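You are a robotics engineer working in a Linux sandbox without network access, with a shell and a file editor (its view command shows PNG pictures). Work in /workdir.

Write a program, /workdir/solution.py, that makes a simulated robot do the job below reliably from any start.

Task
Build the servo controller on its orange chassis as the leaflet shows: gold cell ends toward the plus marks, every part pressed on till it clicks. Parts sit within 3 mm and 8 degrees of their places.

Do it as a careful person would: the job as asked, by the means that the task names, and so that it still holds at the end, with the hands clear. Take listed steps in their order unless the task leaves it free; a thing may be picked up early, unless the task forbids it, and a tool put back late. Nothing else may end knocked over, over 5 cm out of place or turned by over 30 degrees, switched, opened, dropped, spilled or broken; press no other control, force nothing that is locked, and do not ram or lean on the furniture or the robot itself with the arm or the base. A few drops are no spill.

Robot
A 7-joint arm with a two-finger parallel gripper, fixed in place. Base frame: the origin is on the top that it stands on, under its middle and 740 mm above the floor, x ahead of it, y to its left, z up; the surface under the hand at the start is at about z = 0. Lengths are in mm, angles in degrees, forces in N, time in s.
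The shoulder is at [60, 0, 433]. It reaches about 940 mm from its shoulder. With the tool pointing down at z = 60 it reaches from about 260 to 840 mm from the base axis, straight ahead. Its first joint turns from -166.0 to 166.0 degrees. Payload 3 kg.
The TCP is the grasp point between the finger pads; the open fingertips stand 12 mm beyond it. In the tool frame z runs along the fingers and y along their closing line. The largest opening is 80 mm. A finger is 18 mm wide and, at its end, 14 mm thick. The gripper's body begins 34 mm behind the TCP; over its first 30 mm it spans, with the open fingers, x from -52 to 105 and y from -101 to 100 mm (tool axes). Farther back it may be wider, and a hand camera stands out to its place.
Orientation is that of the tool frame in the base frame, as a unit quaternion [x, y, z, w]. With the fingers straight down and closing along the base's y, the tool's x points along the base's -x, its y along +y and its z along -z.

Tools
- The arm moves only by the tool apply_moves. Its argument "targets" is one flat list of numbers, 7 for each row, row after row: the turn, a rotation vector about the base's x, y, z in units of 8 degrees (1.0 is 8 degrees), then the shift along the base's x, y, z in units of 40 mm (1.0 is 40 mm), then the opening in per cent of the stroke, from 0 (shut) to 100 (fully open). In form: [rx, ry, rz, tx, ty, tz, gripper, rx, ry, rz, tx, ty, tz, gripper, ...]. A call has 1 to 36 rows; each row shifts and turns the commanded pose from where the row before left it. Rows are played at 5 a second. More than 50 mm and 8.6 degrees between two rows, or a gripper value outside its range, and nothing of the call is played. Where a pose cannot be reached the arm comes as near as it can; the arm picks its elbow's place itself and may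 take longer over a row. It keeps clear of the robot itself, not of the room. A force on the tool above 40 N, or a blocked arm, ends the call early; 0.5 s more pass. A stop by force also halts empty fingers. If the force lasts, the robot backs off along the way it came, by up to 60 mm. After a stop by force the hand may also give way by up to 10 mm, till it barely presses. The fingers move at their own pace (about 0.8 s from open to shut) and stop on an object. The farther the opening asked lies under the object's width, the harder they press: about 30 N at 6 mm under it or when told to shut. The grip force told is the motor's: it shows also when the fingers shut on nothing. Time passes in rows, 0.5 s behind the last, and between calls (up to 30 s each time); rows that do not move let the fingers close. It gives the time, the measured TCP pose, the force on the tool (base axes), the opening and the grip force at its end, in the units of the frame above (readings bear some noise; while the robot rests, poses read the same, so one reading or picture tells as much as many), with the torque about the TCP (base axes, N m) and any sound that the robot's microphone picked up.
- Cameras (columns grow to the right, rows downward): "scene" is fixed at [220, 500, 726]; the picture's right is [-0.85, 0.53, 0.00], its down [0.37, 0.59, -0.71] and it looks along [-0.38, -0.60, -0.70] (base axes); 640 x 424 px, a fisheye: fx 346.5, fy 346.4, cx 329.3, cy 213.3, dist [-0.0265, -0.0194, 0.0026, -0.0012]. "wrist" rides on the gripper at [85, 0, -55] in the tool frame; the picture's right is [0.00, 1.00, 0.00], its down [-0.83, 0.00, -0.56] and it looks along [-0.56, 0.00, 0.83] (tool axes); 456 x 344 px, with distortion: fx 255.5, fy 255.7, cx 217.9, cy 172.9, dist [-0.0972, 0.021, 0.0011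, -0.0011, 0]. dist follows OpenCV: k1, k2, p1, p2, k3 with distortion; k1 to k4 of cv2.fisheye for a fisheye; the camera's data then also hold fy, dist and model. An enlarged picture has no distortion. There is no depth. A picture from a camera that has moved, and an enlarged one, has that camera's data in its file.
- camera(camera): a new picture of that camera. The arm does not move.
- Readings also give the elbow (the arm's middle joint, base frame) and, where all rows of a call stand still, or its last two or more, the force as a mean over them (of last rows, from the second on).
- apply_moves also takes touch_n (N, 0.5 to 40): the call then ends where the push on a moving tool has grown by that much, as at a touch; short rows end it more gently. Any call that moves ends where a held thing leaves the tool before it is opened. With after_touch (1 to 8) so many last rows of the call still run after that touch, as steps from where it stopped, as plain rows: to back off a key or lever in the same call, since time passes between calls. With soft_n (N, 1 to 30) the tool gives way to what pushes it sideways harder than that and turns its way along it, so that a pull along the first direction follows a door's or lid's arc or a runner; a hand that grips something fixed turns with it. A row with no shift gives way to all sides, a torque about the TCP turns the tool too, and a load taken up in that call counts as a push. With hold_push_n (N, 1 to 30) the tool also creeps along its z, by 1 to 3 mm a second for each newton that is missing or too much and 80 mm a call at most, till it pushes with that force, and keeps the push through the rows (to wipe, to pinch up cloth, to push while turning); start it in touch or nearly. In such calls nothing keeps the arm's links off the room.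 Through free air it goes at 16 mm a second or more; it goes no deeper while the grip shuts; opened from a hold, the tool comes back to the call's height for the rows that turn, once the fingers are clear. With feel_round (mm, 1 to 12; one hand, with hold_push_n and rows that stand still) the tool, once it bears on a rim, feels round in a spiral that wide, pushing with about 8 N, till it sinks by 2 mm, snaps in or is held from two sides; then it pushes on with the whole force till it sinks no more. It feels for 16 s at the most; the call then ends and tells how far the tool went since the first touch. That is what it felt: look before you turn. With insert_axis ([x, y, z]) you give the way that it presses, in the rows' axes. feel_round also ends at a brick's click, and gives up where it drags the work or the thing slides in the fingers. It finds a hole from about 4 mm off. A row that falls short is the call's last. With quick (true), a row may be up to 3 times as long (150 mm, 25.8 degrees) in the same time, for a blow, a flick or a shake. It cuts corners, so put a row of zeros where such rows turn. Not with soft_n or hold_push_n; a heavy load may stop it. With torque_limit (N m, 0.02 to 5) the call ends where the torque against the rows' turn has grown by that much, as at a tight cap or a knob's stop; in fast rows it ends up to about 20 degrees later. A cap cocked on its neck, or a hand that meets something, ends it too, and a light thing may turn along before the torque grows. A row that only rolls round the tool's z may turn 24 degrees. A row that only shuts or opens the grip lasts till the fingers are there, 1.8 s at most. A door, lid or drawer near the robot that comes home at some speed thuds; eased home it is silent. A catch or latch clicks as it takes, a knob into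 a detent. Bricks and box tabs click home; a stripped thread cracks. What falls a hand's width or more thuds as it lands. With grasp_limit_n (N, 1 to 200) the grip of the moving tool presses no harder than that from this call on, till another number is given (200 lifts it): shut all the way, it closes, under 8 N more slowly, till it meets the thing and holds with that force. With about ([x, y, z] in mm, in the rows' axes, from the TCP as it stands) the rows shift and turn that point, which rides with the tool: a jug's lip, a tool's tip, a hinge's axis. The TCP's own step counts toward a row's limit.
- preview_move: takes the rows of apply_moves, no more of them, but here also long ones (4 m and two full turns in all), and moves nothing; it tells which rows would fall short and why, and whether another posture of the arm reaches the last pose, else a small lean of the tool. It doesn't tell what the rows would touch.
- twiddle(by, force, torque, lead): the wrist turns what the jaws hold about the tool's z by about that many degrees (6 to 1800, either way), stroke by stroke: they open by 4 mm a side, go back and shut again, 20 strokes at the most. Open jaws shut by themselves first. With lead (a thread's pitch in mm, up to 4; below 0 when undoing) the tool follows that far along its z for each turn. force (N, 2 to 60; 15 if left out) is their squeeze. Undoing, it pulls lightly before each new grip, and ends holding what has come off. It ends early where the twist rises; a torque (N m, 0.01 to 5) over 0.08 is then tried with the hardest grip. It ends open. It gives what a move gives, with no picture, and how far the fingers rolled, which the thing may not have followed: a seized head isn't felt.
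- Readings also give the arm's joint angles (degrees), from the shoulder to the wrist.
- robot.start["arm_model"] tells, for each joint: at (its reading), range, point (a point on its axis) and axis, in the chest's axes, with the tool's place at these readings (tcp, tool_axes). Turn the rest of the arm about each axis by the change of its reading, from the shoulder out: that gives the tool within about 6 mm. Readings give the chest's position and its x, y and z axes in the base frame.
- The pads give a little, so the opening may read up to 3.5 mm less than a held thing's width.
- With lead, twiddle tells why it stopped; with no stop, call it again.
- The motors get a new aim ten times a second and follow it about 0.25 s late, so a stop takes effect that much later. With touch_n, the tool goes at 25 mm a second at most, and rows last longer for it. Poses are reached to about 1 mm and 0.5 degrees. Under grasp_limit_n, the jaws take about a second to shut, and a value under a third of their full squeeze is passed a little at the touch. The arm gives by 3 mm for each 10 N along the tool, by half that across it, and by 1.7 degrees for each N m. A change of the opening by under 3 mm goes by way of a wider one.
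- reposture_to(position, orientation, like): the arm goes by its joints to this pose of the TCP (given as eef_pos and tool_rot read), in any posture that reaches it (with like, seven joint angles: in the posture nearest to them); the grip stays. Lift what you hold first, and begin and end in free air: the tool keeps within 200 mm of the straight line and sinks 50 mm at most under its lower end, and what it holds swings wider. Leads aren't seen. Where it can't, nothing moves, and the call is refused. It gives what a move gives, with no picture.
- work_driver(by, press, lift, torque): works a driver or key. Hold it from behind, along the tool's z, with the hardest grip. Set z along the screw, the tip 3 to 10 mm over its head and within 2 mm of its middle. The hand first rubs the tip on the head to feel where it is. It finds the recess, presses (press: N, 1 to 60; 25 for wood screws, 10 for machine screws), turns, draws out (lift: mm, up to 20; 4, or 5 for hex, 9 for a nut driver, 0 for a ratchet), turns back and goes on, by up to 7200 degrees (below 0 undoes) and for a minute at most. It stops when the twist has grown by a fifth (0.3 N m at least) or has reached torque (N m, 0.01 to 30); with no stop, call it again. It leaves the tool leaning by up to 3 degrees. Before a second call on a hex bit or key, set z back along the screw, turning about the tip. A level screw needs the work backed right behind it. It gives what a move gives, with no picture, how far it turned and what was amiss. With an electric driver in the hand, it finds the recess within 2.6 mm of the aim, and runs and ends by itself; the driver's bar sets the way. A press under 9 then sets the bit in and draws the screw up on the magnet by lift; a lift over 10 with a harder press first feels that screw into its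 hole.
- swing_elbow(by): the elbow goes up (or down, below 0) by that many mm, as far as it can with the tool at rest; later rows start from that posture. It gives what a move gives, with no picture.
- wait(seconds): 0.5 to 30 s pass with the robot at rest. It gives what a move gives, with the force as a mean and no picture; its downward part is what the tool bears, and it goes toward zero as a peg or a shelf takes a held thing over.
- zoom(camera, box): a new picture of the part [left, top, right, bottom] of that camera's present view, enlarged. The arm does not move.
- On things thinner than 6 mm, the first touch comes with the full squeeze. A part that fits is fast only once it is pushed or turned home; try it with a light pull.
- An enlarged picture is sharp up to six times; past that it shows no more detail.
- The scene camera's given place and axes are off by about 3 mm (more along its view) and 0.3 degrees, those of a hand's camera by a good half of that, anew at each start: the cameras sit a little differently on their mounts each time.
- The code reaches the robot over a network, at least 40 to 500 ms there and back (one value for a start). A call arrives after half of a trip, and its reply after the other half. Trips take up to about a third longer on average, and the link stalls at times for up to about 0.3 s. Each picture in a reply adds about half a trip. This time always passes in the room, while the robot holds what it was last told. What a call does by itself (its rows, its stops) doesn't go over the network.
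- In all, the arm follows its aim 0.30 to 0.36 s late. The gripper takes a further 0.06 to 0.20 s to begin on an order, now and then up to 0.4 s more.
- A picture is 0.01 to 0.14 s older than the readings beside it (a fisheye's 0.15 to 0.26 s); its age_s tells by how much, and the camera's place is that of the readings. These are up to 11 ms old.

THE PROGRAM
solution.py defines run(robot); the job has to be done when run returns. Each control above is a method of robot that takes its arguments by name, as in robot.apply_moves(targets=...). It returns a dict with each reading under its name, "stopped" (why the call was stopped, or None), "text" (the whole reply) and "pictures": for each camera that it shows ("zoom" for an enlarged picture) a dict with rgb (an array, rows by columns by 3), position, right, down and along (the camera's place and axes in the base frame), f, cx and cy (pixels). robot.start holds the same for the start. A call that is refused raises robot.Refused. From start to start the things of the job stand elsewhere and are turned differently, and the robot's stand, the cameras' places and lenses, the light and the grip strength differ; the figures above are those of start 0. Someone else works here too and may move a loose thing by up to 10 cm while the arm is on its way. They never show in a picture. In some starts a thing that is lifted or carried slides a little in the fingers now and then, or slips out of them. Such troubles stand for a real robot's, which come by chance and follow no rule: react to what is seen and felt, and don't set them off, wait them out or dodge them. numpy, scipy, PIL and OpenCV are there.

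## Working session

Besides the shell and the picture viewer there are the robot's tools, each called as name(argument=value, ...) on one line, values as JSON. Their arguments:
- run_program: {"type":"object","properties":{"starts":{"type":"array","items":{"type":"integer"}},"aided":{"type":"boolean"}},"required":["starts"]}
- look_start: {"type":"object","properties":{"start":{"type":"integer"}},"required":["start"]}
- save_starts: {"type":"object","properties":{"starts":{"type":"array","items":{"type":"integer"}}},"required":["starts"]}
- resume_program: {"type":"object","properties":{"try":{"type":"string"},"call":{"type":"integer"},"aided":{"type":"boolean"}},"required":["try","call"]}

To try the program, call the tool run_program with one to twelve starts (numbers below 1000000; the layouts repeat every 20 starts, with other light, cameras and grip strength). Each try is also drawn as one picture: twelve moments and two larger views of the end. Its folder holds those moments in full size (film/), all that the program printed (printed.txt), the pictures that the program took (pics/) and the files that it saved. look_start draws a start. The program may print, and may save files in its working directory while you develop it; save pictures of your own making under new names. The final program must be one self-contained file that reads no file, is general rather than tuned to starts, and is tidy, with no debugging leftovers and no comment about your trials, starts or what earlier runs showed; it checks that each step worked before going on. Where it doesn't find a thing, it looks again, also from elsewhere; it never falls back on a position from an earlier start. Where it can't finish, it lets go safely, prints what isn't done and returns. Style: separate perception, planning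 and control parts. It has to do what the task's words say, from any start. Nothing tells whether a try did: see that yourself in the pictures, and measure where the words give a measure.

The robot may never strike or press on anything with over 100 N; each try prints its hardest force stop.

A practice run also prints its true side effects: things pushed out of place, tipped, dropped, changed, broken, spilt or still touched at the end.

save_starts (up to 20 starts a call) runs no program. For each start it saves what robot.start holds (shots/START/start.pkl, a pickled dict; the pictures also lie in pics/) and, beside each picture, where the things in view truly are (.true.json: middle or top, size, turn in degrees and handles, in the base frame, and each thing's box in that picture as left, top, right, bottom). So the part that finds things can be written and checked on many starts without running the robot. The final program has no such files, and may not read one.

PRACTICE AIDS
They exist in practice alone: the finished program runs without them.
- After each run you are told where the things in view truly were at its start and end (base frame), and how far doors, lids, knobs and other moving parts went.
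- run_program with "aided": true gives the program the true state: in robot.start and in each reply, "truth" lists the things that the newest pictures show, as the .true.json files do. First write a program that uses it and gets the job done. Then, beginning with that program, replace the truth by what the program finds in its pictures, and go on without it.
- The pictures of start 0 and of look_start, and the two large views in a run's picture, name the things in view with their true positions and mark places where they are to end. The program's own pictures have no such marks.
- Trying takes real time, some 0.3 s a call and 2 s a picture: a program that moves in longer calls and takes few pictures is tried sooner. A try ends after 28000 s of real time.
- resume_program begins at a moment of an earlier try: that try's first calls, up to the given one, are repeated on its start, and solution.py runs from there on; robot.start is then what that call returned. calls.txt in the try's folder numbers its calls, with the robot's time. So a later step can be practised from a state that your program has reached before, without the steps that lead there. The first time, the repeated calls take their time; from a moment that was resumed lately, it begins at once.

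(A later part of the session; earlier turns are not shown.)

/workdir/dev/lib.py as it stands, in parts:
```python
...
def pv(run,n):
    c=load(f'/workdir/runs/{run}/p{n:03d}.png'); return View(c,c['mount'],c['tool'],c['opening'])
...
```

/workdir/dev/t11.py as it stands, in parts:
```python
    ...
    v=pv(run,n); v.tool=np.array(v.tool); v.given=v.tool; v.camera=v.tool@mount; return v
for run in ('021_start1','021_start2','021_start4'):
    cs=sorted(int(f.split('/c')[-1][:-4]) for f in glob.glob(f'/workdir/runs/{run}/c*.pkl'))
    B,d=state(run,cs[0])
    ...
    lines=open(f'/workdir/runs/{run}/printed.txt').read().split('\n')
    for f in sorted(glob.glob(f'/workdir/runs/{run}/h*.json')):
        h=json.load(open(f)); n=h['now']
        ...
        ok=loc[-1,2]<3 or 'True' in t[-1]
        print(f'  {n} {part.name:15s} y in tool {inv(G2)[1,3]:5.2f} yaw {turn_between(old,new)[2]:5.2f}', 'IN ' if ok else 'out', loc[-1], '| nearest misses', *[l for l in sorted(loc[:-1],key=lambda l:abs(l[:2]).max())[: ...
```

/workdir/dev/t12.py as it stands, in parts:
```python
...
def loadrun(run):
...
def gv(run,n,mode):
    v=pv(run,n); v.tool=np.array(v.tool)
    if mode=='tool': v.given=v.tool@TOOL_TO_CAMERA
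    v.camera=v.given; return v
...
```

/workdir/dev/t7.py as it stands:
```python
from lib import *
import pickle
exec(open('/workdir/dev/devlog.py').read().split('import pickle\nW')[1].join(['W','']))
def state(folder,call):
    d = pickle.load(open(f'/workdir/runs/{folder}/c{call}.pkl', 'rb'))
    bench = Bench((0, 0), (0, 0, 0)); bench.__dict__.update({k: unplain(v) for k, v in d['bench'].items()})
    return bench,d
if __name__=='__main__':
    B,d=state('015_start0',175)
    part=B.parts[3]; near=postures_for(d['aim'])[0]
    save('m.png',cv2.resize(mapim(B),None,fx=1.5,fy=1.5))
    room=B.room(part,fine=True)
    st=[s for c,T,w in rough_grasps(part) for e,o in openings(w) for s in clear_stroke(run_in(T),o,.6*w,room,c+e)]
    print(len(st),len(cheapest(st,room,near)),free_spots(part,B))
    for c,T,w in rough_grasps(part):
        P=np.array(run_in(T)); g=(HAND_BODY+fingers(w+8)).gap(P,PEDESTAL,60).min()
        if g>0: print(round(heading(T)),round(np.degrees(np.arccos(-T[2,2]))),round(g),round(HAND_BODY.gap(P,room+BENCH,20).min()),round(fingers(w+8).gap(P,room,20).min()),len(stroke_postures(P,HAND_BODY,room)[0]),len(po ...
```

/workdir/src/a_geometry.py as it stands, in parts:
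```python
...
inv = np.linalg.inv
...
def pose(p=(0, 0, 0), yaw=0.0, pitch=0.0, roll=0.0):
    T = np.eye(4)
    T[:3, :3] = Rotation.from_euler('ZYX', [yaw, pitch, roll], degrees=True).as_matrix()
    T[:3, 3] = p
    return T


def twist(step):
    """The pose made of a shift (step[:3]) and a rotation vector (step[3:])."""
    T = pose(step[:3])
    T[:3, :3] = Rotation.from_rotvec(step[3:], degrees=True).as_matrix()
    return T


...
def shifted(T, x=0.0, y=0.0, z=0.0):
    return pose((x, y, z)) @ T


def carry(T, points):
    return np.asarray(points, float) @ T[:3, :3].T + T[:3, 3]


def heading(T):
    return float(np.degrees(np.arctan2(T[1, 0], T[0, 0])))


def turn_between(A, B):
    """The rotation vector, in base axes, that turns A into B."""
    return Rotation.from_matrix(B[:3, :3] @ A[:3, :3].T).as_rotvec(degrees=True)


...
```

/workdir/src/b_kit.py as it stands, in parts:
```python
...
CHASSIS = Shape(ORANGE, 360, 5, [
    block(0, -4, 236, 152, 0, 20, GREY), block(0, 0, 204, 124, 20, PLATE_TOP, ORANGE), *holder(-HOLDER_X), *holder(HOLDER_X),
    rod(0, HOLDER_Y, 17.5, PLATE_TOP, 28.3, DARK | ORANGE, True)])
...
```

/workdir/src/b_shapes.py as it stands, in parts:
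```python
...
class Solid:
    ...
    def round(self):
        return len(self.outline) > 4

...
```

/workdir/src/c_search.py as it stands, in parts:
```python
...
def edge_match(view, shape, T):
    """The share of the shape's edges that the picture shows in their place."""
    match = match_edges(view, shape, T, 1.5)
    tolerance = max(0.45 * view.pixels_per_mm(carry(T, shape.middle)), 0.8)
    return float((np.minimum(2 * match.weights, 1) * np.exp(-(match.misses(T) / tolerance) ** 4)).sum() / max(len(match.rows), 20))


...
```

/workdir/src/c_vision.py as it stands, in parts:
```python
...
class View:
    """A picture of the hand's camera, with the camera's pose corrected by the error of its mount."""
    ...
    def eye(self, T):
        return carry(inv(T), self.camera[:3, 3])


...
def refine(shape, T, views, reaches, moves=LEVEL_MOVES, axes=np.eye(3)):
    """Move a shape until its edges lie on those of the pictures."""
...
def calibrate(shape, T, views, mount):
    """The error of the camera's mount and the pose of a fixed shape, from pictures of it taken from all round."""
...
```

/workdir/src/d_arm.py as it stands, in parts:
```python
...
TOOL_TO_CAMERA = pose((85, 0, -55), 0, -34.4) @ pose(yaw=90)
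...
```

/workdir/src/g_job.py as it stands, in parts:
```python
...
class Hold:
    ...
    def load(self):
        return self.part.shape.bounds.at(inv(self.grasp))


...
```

View /workdir/dev/m.png

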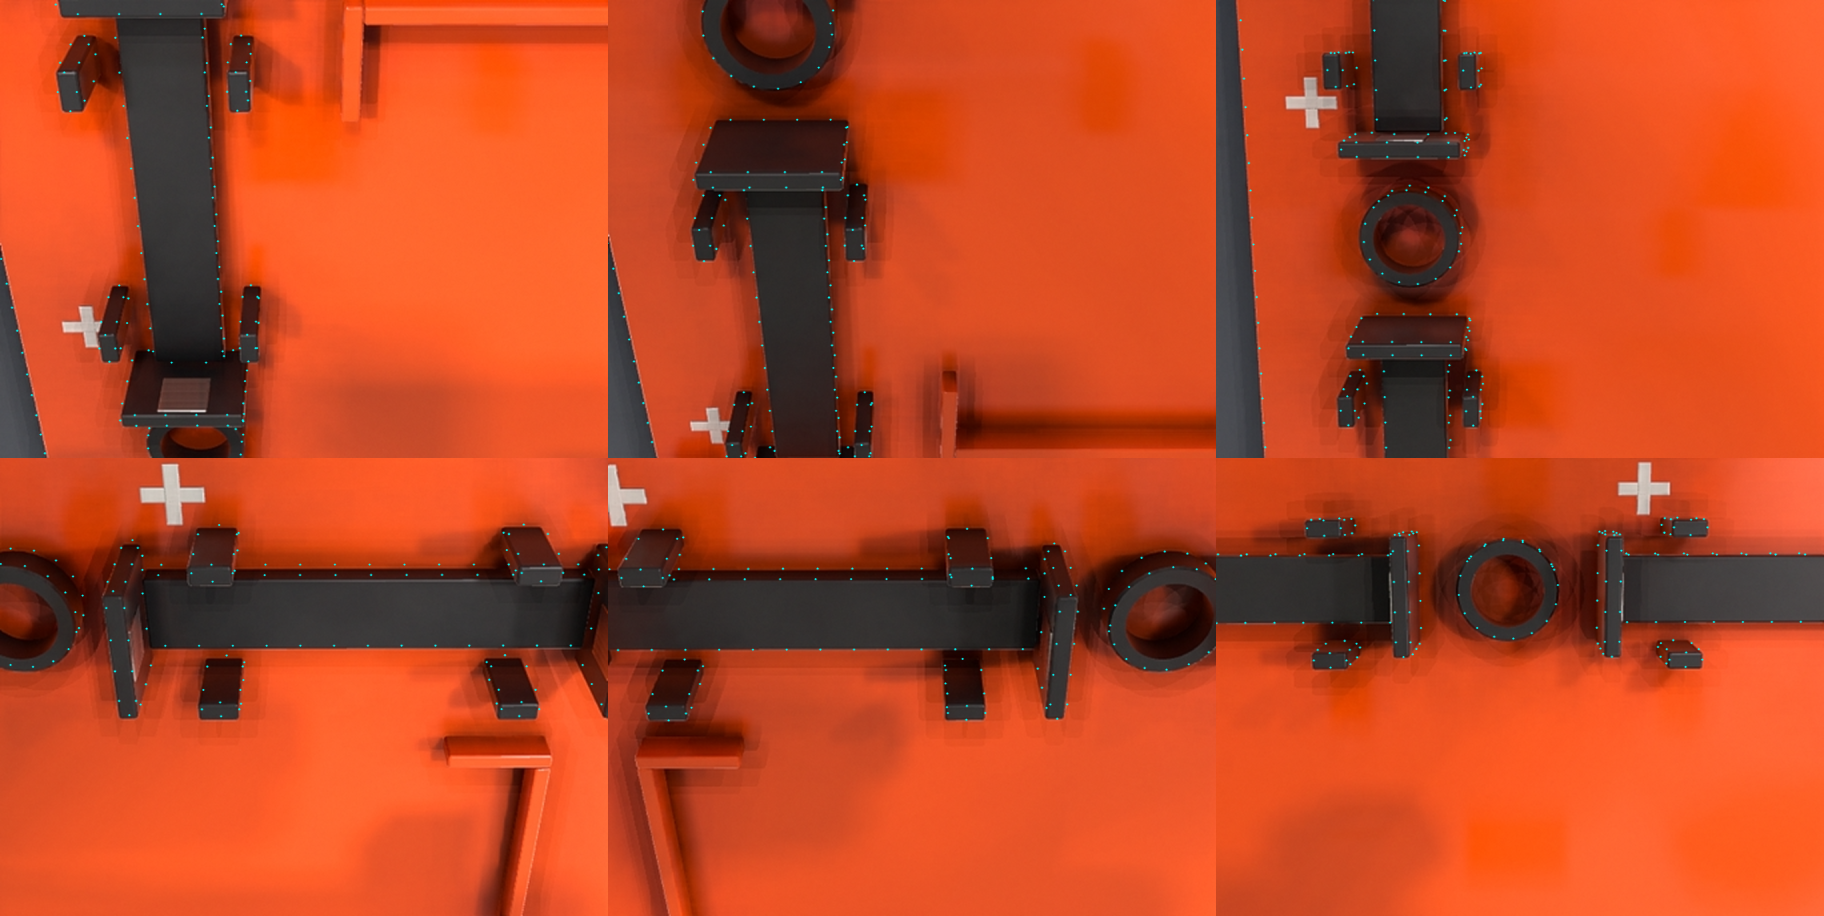

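```bash
cd /workdir/dev; cat > t13.py <<'EOF'
from t12 import *
def bias(views):
    T=np.array([v.tool for v in views]); G=np.array([v.given for v in views])
    N=T@TOOL_TO_CAMERA
    A=np.concatenate([T[:,:3,:3],np.tile(np.eye(3),(len(T),1,1))],-1).reshape(-1,6)
    e=np.array([[*(g-n)[:3,3]] for g,n in zip(G,N)]).ravel(); r=np.array([turn_between(n,g) for g,n in zip(G,N)]).ravel()
    x=np.linalg.solve(A.T@A+np.diag([1,1,1,0,0,0])*.5,A.T@np.c_[e,r])
    return x
def unb(v,x):
    G=v.given.copy(); G[:3,3]-=x[3:,0]; G[:3,:3]=twist([0,0,0,*-x[3:,1]])[:3,:3]@G[:3,:3]; v.given=v.camera=G; return v
def eff(M,M0):
    # error in x,y at a point 12 below the TCP, level known
    out=[]
    for p in ((0,0,10),(0,0,35)):
        c=TOOL_TO_CAMERA@M0; d=carry(inv(c),p); c2=TOOL_TO_CAMERA@M; ray=c2[:3,:3]@d; q=c2[:3,3]+ray*(p[2]-c2[2,3])/ray[2]; out+=list(q[:2])
    return np.array(out[:2])
if __name__=='__main__':
  import pickle
  for s in range(20):
    st=pickle.load(open(f'/workdir/shots/{s}/start.pkl','rb')); T=pose(st['eef_pos']); T[:3,:3]=Rotation.from_quat(st['tool_rot']).as_matrix()
    print((inv(T)@View(st['pictures']['wrist'],np.eye(4)).given)[:3,3],end='')
  print()
  for run in ('025_start1','025_start4'):
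    C0,items=loadrun(run)
    x=bias([gv(run,n,'given') for _,n,_ in items]); print(x.T)
    M0=None
    for name,sel,wide in (('all',lambda k:True,0),('far',lambda k:k[1]>200,0),('near',lambda k:k[1]<200,0),('nearwide',lambda k:k[1]<200,1),('allwide',lambda k:True,1),
        ('A',lambda k:k[0]%90==0 and k[1:] in((260,40,0),(150,0,-40)),0),('B',lambda k:k[0]%90==45 and k[1:] in((260,40,0),(150,0,-40)),0),
        ('Aw',lambda k:k[0]%90==0 and k[1:] in((260,40,0),(150,0,-40)),1),('Bw',lambda k:k[0]%90==45 and k[1:] in((260,40,0),(150,0,-40)),1),
        ('C',lambda k:k[0]%90==0 and k[1:] in((260,22,0),(150,0,-40)),0),('D',lambda k:k[0]%90==45 and k[1:] in((260,22,0),(150,0,-40)),0)):
        vs=[(k,unb(gv(run,n,'given'),x)) for k,w,ns in items for n in ([w] if wide else ns) if sel(k)]
        C,M=calibrate(CHASSIS,C0,[v for _,v in vs],np.eye(4))
        if M0 is None: M0=M; Cz=C[2,3]
        res=np.array([(refine(CHASSIS,C,[v],(1,.6))-C)[:2,3] for _,v in vs])
        print(f'{name:9s}',len(vs),C[:3,3],round(heading(C),2),M[:3,3],turn_between(pose(),M),'res',res.std(0),'eff',eff(M,M0), round(eff(M,M0)[0]+1.3*(C[2,3]-Cz),2))
EOF
python t13.py
```

```text
[ 84.38   0.1  -54.34][ 85.3  -0.8 -54.2][ 84.1  -0.1 -53.8][ 84.6  -0.8 -54.2][ 85.4   0.8 -54.1][ 84.4  -0.1 -54.3][ 85.2   -0.33 -54.2 ][ 84.3   0.4 -54.2][ 84.3  -0.4 -54.3][ 84.7   0.7 -54.1][ 84.9  -1.  -54.3][ 84.2  -0.3 -54.3][ 85.3  -0.8 -54. ][ 85.9   0.5 -54.5][ 85.2  -0.9 -54.3][ 84.6  -0.6 -54.1][ 85.    0.6 -54.1][ 85.9    0.27 -54.3 ][ 84.4  -0.1 -54.4][ 85.9  -0.2 -54.3]
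[[ 0.05 -0.01  0.23 -0.25 -0.77 -0.51]
 [-0.01  0.17 -0.03 -0.06  0.01 -0.09]]
all       50 [296.99  84.86  -0.12] -44.96 [1.47 2.02 0.25] [-0.08 -0.06 -0.15] res [0.14 0.13] eff [-0. -0.] -0.0
far       26 [296.99  84.87  -0.06] -44.89 [1.29 2.54 0.24] [ 0.03 -0.02 -0.22] res [0.12 0.11] eff [-0.48 -0.08] -0.41
near      24 [294.87  84.21  -2.34] -44.96 [-3.56  0.23  3.1 ] [0.07 1.11 0.27] res [0.31 0.45] eff [ 4.54 -3.2 ] 1.65
nearwide  24 [296.96  84.85  -0.31] -44.97 [1.43 1.77 0.51] [-0.21  0.02 -0.14] res [0.13 0.12] eff [0.12 0.08] -0.12
allwide   37 [296.99  84.86  -0.18] -44.98 [1.42 1.95 0.47] [-0.17  0.02 -0.14] res [0.13 0.11] eff [-0.04  0.09] -0.12
A         10 [296.71  83.55   2.55] -42.59 [ 0.52  0.89 -2.37] [-0.01 -0.13 -2.51] res [0.09 0.16] eff [0.65 0.19] 4.11
B         10 [297.07  84.87  -0.27] -44.79 [1.46 1.55 0.47] [-0.2  -0.05 -0.32] res [0.08 0.09] eff [0.45 0.11] 0.25
Aw        7 [297.15  84.87  -0.52] -44.95 [1.24 1.2  0.75] [-0.35  0.08 -0.18] res [0.11 0.07] eff [0.7  0.03] 0.17
Bw        7 [297.01  84.89   0.02] -44.77 [1.32 2.11 0.26] [-0.15  0.04 -0.34] res [0.09 0.1 ] eff [-0.34  0.13] -0.16
C         10 [297.04  81.53   1.23] -44.85 [-1.15  0.8  -1.69] [ 0.08 -0.01 -0.29] res [0.1  0.36] eff [ 1.44 -2.48] 3.2
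D         12 [296.9   84.84   0.64] -44.72 [ 1.18  2.28 -0.42] [-0.05  0.02 -0.38] res [0.15 0.16] eff [-0.64 -0.05] 0.34
[[ 0.01  0.03 -0.15 -0.22  1.02 -1.02]
 [ 0.    0.19  0.01  0.1   0.    0.07]]
all       27 [269.89  50.22   0.12] -89.98 [1.77 0.25 1.15] [-0.12  0.02 -0.06] res [0.1  0.09] eff [0. 0.] 0.0
far       14 [269.89  50.23   0.08] -89.96 [1.69 0.66 1.15] [-0.04  0.04 -0.07] res [0.04 0.08] eff [-0.38 -0.05] -0.43
near      13 [269.9   50.21  -0.04] -89.98 [ 1.73 -0.12  1.38] [-0.23  0.04 -0.08] res [0.11 0.08] eff [ 0.37 -0.  ] 0.16
nearwide  13 [269.91  50.22  -0.07] -89.99 [1.87 0.21 1.36] [-0.17  0.05 -0.08] res [0.13 0.09] eff [0.03 0.16] -0.21
allwide   20 [269.95  50.22   0.01] -89.98 [1.81 0.22 1.43] [-0.18  0.07 -0.09] res [0.12 0.1 ] eff [0.01 0.15] -0.13
A         8 [267.62  47.85  -0.09] -90.33 [-1.03 -1.62  1.51] [-0.05  0.14  0.28] res [0.26 0.17] eff [ 3.35 -2.74] 3.08
B         6 [269.89  50.2   -0.49] -89.98 [ 1.75 -0.42  1.78] [-0.27  0.03 -0.08] res [0.11 0.02] eff [0.95 0.02] 0.15
Aw        6 [270.    50.25   0.24] -89.87 [1.68 0.24 1.11] [-0.19  0.11 -0.2 ] res [0.07 0.1 ] eff [-0.2   0.15] -0.04
Bw        5 [269.93  50.22  -0.38] -90.0 [ 1.88 -0.17  1.72] [-0.27  0.05 -0.08] res [0.13 0.09] eff [0.5  0.18] -0.15
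C         10 [269.87  50.7    3.94] -87.97 [-1.47  1.73 -2.65] [ 0.01  0.73 -1.97] res [0.17 0.5 ] eff [-3.87 -0.86] 1.1
D         6 [269.95  50.25  -0.13] -89.89 [1.73 0.01 1.38] [-0.18  0.04 -0.14] res [0.13 0.03] eff [0.3  0.05] -0.02
```

```bash
cd /workdir/dev; grep -n -A12 "second cell  cpu" ../runs/021_start4/printed.txt | cut -c1-330; cat > t14.py <<'EOF'
from t7 import *
def tv(run,n,mount):
    v=pv(run,n); v.tool=np.array(v.tool); v.given=v.tool@TOOL_TO_CAMERA; v.camera=v.given@mount
    return v
def slide(view,shape,T,tool):
    side=tool[:3,1]; axes=np.c_[np.cross(side,(0,0,1)),side,(0,0,1)]
    guesses=[shifted(T,z=-d) for d in np.arange(0,9,1.0)]
    fits=[refine(shape,G,[view],(1.2,0.8,0.6),(2,4),axes) for G in sorted(guesses,key=lambda G:-edge_match(view,shape,G))[:3]]
    return max(fits,key=lambda G:edge_match(view,shape,G))
for run in ('021_start1','021_start2','021_start4'):
    cs=sorted(int(f.split('/c')[-1][:-4]) for f in glob.glob(f'/workdir/runs/{run}/c*.pkl'))
    B,d=state(run,cs[0]); M=d['mount']
    for f in sorted(glob.glob(f'/workdir/runs/{run}/h*.json')):
        h=json.load(open(f)); part=next(p for p in B.parts if p.name==h['part']); G=np.array(h['grasp'])
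        r=tv(run,h['ref'],M); v=tv(run,h['now'],M)
        T0=refine(part.shape,r.tool@inv(G),[r],(2,1.5,1,.6)); G=inv(T0)@r.tool
        out=[]
        for w in (r,v):
            T=w.tool@inv(G); S=slide(w,part.shape,T,w.tool)
            out.append((round(float((carry(S,part.shape.middle)-carry(T,part.shape.middle))[2]),1),round(float(turn_between(T,S)@w.tool[:3,1]),1),round(edge_match(w,part.shape,T),2),round(edge_match(w,part.shape,S),2)))
        print(run[-1],h['now'],f'{part.name:15s}',out,h['truth'])
EOF
python t14.py
```

```text
211:[217] == second cell  cpu 28 call 581
212-[219]  hover 0.95 42 80 [ -44.   32.  -34.  148. -102.  -18.   28.] T[-0.1 -1.8 -0. ] yaw -0.4 tilt 0
213-[221]   z [ 0.3  0.2 -0.5] 0.95
214-[223]   shut 64.1 [-0.5  0.9  0.3] [0.2 1.6 0. ] [ 0.  0. -0.] 1.0 T[ 0.1 -0.6 -0.7] yaw -0.3 tilt 0
215-[223]     call 596 None the held thing left the tool; the commanded pose is now the measured one [0.1 0.3 0. ]
216-Trouble with the second cell: the arm was stopped: the held thing left the tool; the commanded pose is now the measured one
217-The second cell has slipped out of the fingers.
218-[224] TRUTH [{'name': 'main board', 'centre': [294.0, 50.0, 49.0], 'size': [160.0, 56.0, 52.0], 'yaw': -90.0, 'tilt': 0, 'foot_top_z': [23.0, 75.0]}, {'name': 'display module', 'centre': [294.0, 110.0, 42.0], 'size': [26.0, 30.0, 18.0], 'yaw': 90.0, 'tilt': 0, 'foot_top_z': [33.0, 50.0]}, {'name': 'driver module', 'centre': 
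219-[226]   seek second cell [(0.93, array([ 221.6, -283.5,    0. ]))]
220-[228]  hover 0.96 56 80 [ -38.   34.  -34.  144. -109.  -19.   28.] T[ 0.4 -0.4 -0. ] yaw 0.4 tilt 64
221-[230]   z [ 0.1  0.1 -0.4] 0.97
222-[232]   shut 64.4 [0.7 0.5 1.3] [-0.2  0.8  0. ] [ 0.  0. -0.] 0.99 T[-0.4 -0.2 -0.7] yaw 0.2 tilt 64
223-[232]  seat 28 [ -17.   16.    1.  165. -147.    1.  -49.]
1 70 main board      [(0.6, -0.2, 0.55, 0.59), (1.3, -0.2, 0.49, 0.58)] T[-0.7 -1.  -1.4] yaw 0.2 tilt 0
1 72 main board      [(0.6, -0.2, 0.55, 0.59), (1.1, -0.5, 0.53, 0.6)] T[-0.7 -0.9 -0.6] yaw 0.2 tilt 0
1 82 display module  [(1.9, 0.7, 0.58, 0.72), (1.9, 0.6, 0.42, 0.54)] T[ 0.  -0.  -1.2] yaw 0.4 tilt 0
1 90 display module  [(0.5, -1.6, 0.7, 0.74), (0.5, -1.7, 0.71, 0.75)] T[ 0.4 -0.8 -0.3] yaw 0.1 tilt 0
1 92 display module  [(0.5, -1.6, 0.7, 0.74), (0.3, -1.2, 0.65, 0.79)] T[-0.8 -0.7 -0.3] yaw 0.1 tilt 0
1 102 driver module   [(0.1, -1.0, 0.8, 0.82), (0.0, -1.7, 0.68, 0.8)] T[ 1.2 -0.2 -0.2] yaw 0.1 tilt 0
1 104 driver module   [(0.1, -1.0, 0.8, 0.82), (0.0, -1.7, 0.71, 0.85)] T[ 1.9 -0.2 -0.1] yaw 0.1 tilt 0
1 114 relay           [(0.2, -6.8, 0.55, 0.71), (0.3, -7.2, 0.37, 0.7)] T[ 1.6  0.7 -1.3] yaw -0.6 tilt 0
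1 122 relay           [(0.5, 1.4, 0.52, 0.72), (0.5, 1.6, 0.51, 0.72)] T[ 0.5 -1.  -0.9] yaw 0.2 tilt 1
1 124 relay           [(0.5, 1.4, 0.52, 0.72), (-0.4, -2.3, 0.39, 0.53)] T[ 0.7 -0.2 -0.7] yaw 0.2 tilt 1
1 134 fuse            [(0.1, -0.4, 0.96, 0.95), (-0.7, -0.6, 0.86, 0.89)] T[ 1.8 -0.5 -0.1] yaw -2.0 tilt 0
1 142 fuse            [(0.0, -0.1, 0.77, 0.76), (-0.4, 6.0, 0.63, 0.86)] T[-0.3 -0.3 -0.2] yaw 0.2 tilt 0
1 144 fuse            [(0.0, -0.1, 0.77, 0.76), (-0.0, 3.8, 0.67, 0.83)] T[ 0.3  0.1 -0.1] yaw 0.2 tilt 0
1 154 terminal block  [(0.0, 0.1, 0.61, 0.62), (0.3, 1.6, 0.55, 0.69)] T[ 1.7 -0.8 -0.3] yaw -1.4 tilt 0
1 156 terminal block  [(0.0, 0.1, 0.61, 0.62), (0.5, 0.6, 0.39, 0.59)] T[ 2.2 -0.8  0.1] yaw -0.9 tilt 0
2 61 main board      [(1.1, -0.3, 0.43, 0.58), (1.1, -0.4, 0.42, 0.59)] T[-0.4 -0.4 -0.5] yaw 0.3 tilt 0
2 63 main board      [(1.1, -0.3, 0.43, 0.58), (1.3, -0.1, 0.39, 0.61)] T[ 0.1 -0.7 -0.8] yaw 0.3 tilt 0
2 81 display module  [(-0.0, -0.5, 0.74, 0.73), (-2.1, -2.0, 0.4, 0.77)] T[ 1.3 -1.3  2. ] yaw 0.3 tilt 0
2 83 display module  [(-0.0, -0.5, 0.74, 0.73), (-2.2, -2.3, 0.28, 0.71)] T[ 1.1 -0.7  2. ] yaw 0.3 tilt 0
2 85 display module  [(-0.0, -0.5, 0.74, 0.73), (-2.1, -2.6, 0.29, 0.74)] T[ 0.7 -1.2  1.5] yaw 0.0 tilt 1
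2 93 display module  [(0.3, -2.1, 0.69, 0.78), (-0.0, -0.3, 0.73, 0.71)] T[ 0.3 -0.7 -0.9] yaw 0.1 tilt 0
2 95 display module  [(0.3, -2.1, 0.69, 0.78), (0.3, -1.4, 0.7, 0.75)] T[ 0.1 -0.4 -0.6] yaw 0.1 tilt 0
2 105 driver module   [(0.0, 2.6, 0.58, 0.6), (-0.1, 4.6, 0.41, 0.45)] T[-1.1 -0.4 -0.6] yaw 0.4 tilt 0
2 107 driver module   [(0.0, 2.6, 0.58, 0.6), (-0.1, 4.8, 0.48, 0.52)] T[-0.8 -0.6 -0.6] yaw 0.4 tilt 0
2 117 relay           [(2.4, -1.9, 0.65, 0.9), (1.7, -2.3, 0.61, 0.81)] T[ 0.9 -0.7 -0. ] yaw -3.0 tilt 1
2 127 relay           [(0.0, -0.2, 0.56, 0.54), (-0.7, -0.8, 0.47, 0.58)] T[ 0.6  0.8 -1.1] yaw 0.3 tilt 0
2 129 relay           [(0.0, -0.2, 0.56, 0.54), (-0.9, -0.3, 0.36, 0.64)] T[ 1.   0.5 -0.7] yaw 0.3 tilt 0
2 131 relay           [(0.0, -0.2, 0.56, 0.54), (-2.4, -5.7, 0.09, 0.55)] T[0.8 1.2 0.7] yaw 1.3 tilt 0
2 139 relay           [(0.4, 1.3, 0.53, 0.68), (-2.0, -0.4, 0.12, 0.66)] T[0.8 1.1 1.5] yaw -0.8 tilt 0
2 141 relay           [(0.4, 1.3, 0.53, 0.68), (-2.4, -0.7, 0.1, 0.71)] T[1.4 0.7 2.1] yaw -1.0 tilt 0
2 151 fuse            [(0.1, -1.1, 0.98, 1.0), (0.2, -1.2, 0.96, 0.98)] T[ 0.3 -0.5 -1. ] yaw 0.3 tilt 0
2 153 fuse            [(0.1, -1.1, 0.98, 1.0), (0.1, -0.6, 0.94, 0.95)] T[ 0.1 -1.  -0.5] yaw 0.3 tilt 0
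2 163 terminal block  [(0.7, -1.1, 0.54, 0.58), (0.7, -1.5, 0.55, 0.68)] T[-0.7  0.2 -0.2] yaw 0.0 tilt 0
2 171 terminal block  [(-0.0, 0.6, 0.63, 0.63), (0.5, -1.7, 0.46, 0.65)] T[ 0.4 -0.7 -1. ] yaw 0.3 tilt 0
2 173 terminal block  [(-0.0, 0.6, 0.63, 0.63), (0.5, -1.7, 0.53, 0.62)] T[ 1.1 -0.8 -0.2] yaw 0.3 tilt 0
2 183 buzzer          [(-0.0, -1.4, 0.73, 0.79), (-0.0, 2.0, 0.82, 0.9)] T[ 0.2  0.5 -0.2] yaw 0.0 tilt 0
2 185 buzzer          [(-0.0, -1.4, 0.73, 0.79), (0.0, 1.9, 0.86, 0.91)] T[ 0.6  0.7 -0.3] yaw 0.0 tilt 0
2 197 first cell      [(0.3, -0.7, 0.3, 0.37), (-3.0, 1.2, 0.18, 0.27)] T[8.7 0.7 1.3] yaw -0.1 tilt 2
2 205 first cell      [(0.0, -0.0, 0.55, 0.55), (-0.9, -0.0, 0.22, 0.31)] T[-0.8 -0.4 -0.6] yaw 0.3 tilt 0
2 207 first cell      [(0.0, -0.0, 0.55, 0.55), (-5.5, 0.1, 0.32, 0.51)] T[-1.6  0.3  0. ] yaw 0.3 tilt 0
2 219 second cell     [(0.2, -0.8, 0.78, 0.71), (0.3, -0.1, 0.68, 0.71)] T[-0.7  0.9  0.1] yaw 0.4 tilt 1
2 221 second cell     [(0.2, -0.8, 0.78, 0.71), (0.2, -0.6, 0.71, 0.78)] T[-0.6  0.6 -0.2] yaw 0.3 tilt 1
2 233 hood            [(0.4, -0.5, 0.39, 0.51), (0.6, -0.4, 0.34, 0.49)] T[-0.5  0.3  0.3] yaw 0.2 tilt 0
2 235 hood            [(0.4, -0.5, 0.39, 0.51), (0.6, -0.4, 0.36, 0.57)] T[-0.2  0.1 -0.4] yaw 0.3 tilt 0
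2 245 knob            [(0.1, 1.1, 0.94, 0.93), (0.1, 0.3, 0.94, 0.95)] T[ 1.1 -1.   0.5] yaw 0.0 tilt 0
2 247 knob            [(0.1, 1.1, 0.94, 0.93), (0.2, 0.0, 0.91, 0.92)] T[ 1.2 -0.6 -0.2] yaw -0.0 tilt 0
2 249 knob            [(0.1, 1.1, 0.94, 0.93), (0.9, -5.4, 0.5, 0.99)] T[ 0.5 -0.9 -0. ] yaw 0.0 tilt 5
2 257 knob            [(0.1, -0.2, 0.83, 0.8), (0.1, -0.2, 0.87, 0.82)] T[-0.5 -0.3  0.2] yaw 0.0 tilt 0
2 259 knob            [(0.1, -0.2, 0.83, 0.8), (0.1, -0.2, 0.86, 0.8)] T[ 0.1 -0.7 -0.3] yaw 0.0 tilt 0
4 71 main board      [(1.2, -0.0, 0.39, 0.63), (1.2, -0.1, 0.37, 0.65)] T[ 2.3 -0.2 -1.4] yaw 0.2 tilt 0
4 73 main board      [(1.2, -0.0, 0.39, 0.63), (1.5, -0.2, 0.34, 0.65)] T[ 2.1 -0.4 -0.9] yaw 0.2 tilt 0
4 75 main board      [(1.2, -0.0, 0.39, 0.63), (1.1, -0.3, 0.35, 0.63)] T[ 1.9 -0.1 -1.1] yaw -0.1 tilt 0
4 83 main board      [(0.1, -0.1, 0.38, 0.4), (-2.2, 0.9, 0.27, 0.53)] T[-0.3 -0.7  4.1] yaw 0.0 tilt 0
4 85 main board      [(0.1, -0.1, 0.38, 0.4), (-2.2, 0.9, 0.25, 0.57)] T[-1.1  0.1  4.4] yaw -0.0 tilt 0
4 95 display module  [(-0.2, 1.0, 0.56, 0.57), (0.6, -1.7, 0.41, 0.37)] T[-0.5  0.3 -1.6] yaw 0.2 tilt 1
4 97 display module  [(-0.2, 1.0, 0.56, 0.57), (-0.5, 1.8, 0.44, 0.41)] T[-0.6 -0.2 -1. ] yaw 0.2 tilt 1
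4 107 driver module   [(0.0, 1.8, 0.52, 0.53), (-3.0, 2.9, 0.35, 0.47)] T[-0.4  1.3 -0.7] yaw 0.0 tilt 0
4 109 driver module   [(0.0, 1.8, 0.52, 0.53), (-1.0, -2.2, 0.37, 0.53)] T[ 0.1  1.  -0.9] yaw 0.0 tilt 0
4 119 relay           [(-0.0, 1.0, 0.69, 0.7), (1.0, 0.9, 0.38, 0.76)] T[ 0.6 -0.9 -1.2] yaw 0.2 tilt 0
4 121 relay           [(-0.0, 1.0, 0.69, 0.7), (-0.2, 5.4, 0.52, 0.73)] T[ 0.8 -1.3 -0.9] yaw 0.2 tilt 0
4 131 fuse            [(0.1, -0.2, 0.89, 0.89), (0.6, -2.1, 0.79, 0.99)] T[ 0.9  0.7 -1.3] yaw -0.7 tilt 0
4 139 fuse            [(0.1, 3.6, 0.68, 0.77), (0.1, 3.6, 0.7, 0.75)] T[ 2.   0.5 -1.1] yaw 0.2 tilt 0
4 141 fuse            [(0.1, 3.6, 0.68, 0.77), (-5.3, -2.5, 0.59, 0.7)] T[ 1.9  0.3 -1.9] yaw 0.1 tilt 0
4 151 terminal block  [(0.5, -1.8, 0.59, 0.76), (-2.3, -1.7, 0.18, 0.76)] T[ 1.1 -0.4  1.3] yaw 0.8 tilt 1
4 159 terminal block  [(-0.3, 1.9, 0.61, 0.71), (-0.2, 1.3, 0.55, 0.64)] T[ 3.2  0.4 -1.4] yaw -0.2 tilt 0
4 161 terminal block  [(-0.3, 1.9, 0.61, 0.71), (0.1, -0.0, 0.58, 0.58)] T[ 3.   1.  -1.1] yaw -0.2 tilt 0
4 171 buzzer          [(0.3, -0.5, 0.86, 0.83), (0.6, -0.2, 0.94, 0.97)] T[ 1.1 -1.1 -0.1] yaw 0.0 tilt 1
4 179 buzzer          [(0.1, 0.1, 0.73, 0.77), (-0.2, -2.0, 0.8, 0.83)] T[ 2.4 -1.5 -1. ] yaw 0.0 tilt 1
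4 181 buzzer          [(0.1, 0.1, 0.73, 0.77), (0.0, -0.3, 0.83, 0.81)] T[ 2.2 -1.  -0.5] yaw 0.0 tilt 1
4 193 first cell      [(-0.1, 0.4, 0.06, 0.07), (-5.1, -0.6, 0.01, 0.04)] T[13.6 -2.2  1.8] yaw -58.3 tilt 6
4 203 first cell      [(0.5, -1.9, 0.72, 0.84), (0.5, -1.6, 0.66, 0.97)] T[ 0.1 -0.8 -0.8] yaw -0.1 tilt 0
4 211 first cell      [(0.0, -0.6, 0.72, 0.74), (0.4, -0.7, 0.67, 0.69)] T[ 0.7 -0.6 -0.7] yaw 0.0 tilt 0
4 213 first cell      [(0.0, -0.6, 0.72, 0.74), (0.2, -0.4, 0.72, 0.72)] T[ 0.1 -0.5 -0.9] yaw 0.0 tilt 0
4 234 second cell     [(0.6, -0.7, 0.69, 0.76), (0.5, -0.4, 0.63, 0.73)] T[ 0.4 -0.1 -0.9] yaw 0.3 tilt 65
4 236 second cell     [(0.6, -0.7, 0.69, 0.76), (0.2, -0.0, 0.69, 0.69)] T[ 0.  -0.8 -0.8] yaw 0.3 tilt 65
4 238 second cell     [(0.6, -0.7, 0.69, 0.76), (0.7, -0.8, 0.69, 0.83)] T[ 0.2 -0.2 -0.8] yaw 0.1 tilt 64
4 246 second cell     [(0.0, -1.0, 0.71, 0.71), (0.1, -1.1, 0.62, 0.66)] T[ 1.2  1.7 -1.5] yaw 0.1 tilt 55
4 248 second cell     [(0.0, -1.0, 0.71, 0.71), (0.2, -0.8, 0.58, 0.6)] T[ 1.6  1.4 -1.5] yaw 0.0 tilt 55
4 260 hood            [(-0.0, 0.0, 0.47, 0.47), (0.0, 0.3, 0.44, 0.49)] T[ 0.1 -0.6 -1.6] yaw 0.1 tilt 0
4 262 hood            [(-0.0, 0.0, 0.47, 0.47), (0.0, 0.3, 0.44, 0.48)] T[ 0.5 -0.3 -0.3] yaw -0.0 tilt 0
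4 276 knob            [(0.1, -0.3, 0.81, 0.79), (0.0, -0.3, 0.78, 0.76)] T[ 1.2 -1.  -0.6] yaw -0.0 tilt 0
4 278 knob            [(0.1, -0.3, 0.81, 0.79), (0.1, -0.4, 0.78, 0.77)] T[ 0.9 -0.7 -1.2] yaw -0.0 tilt 0
```

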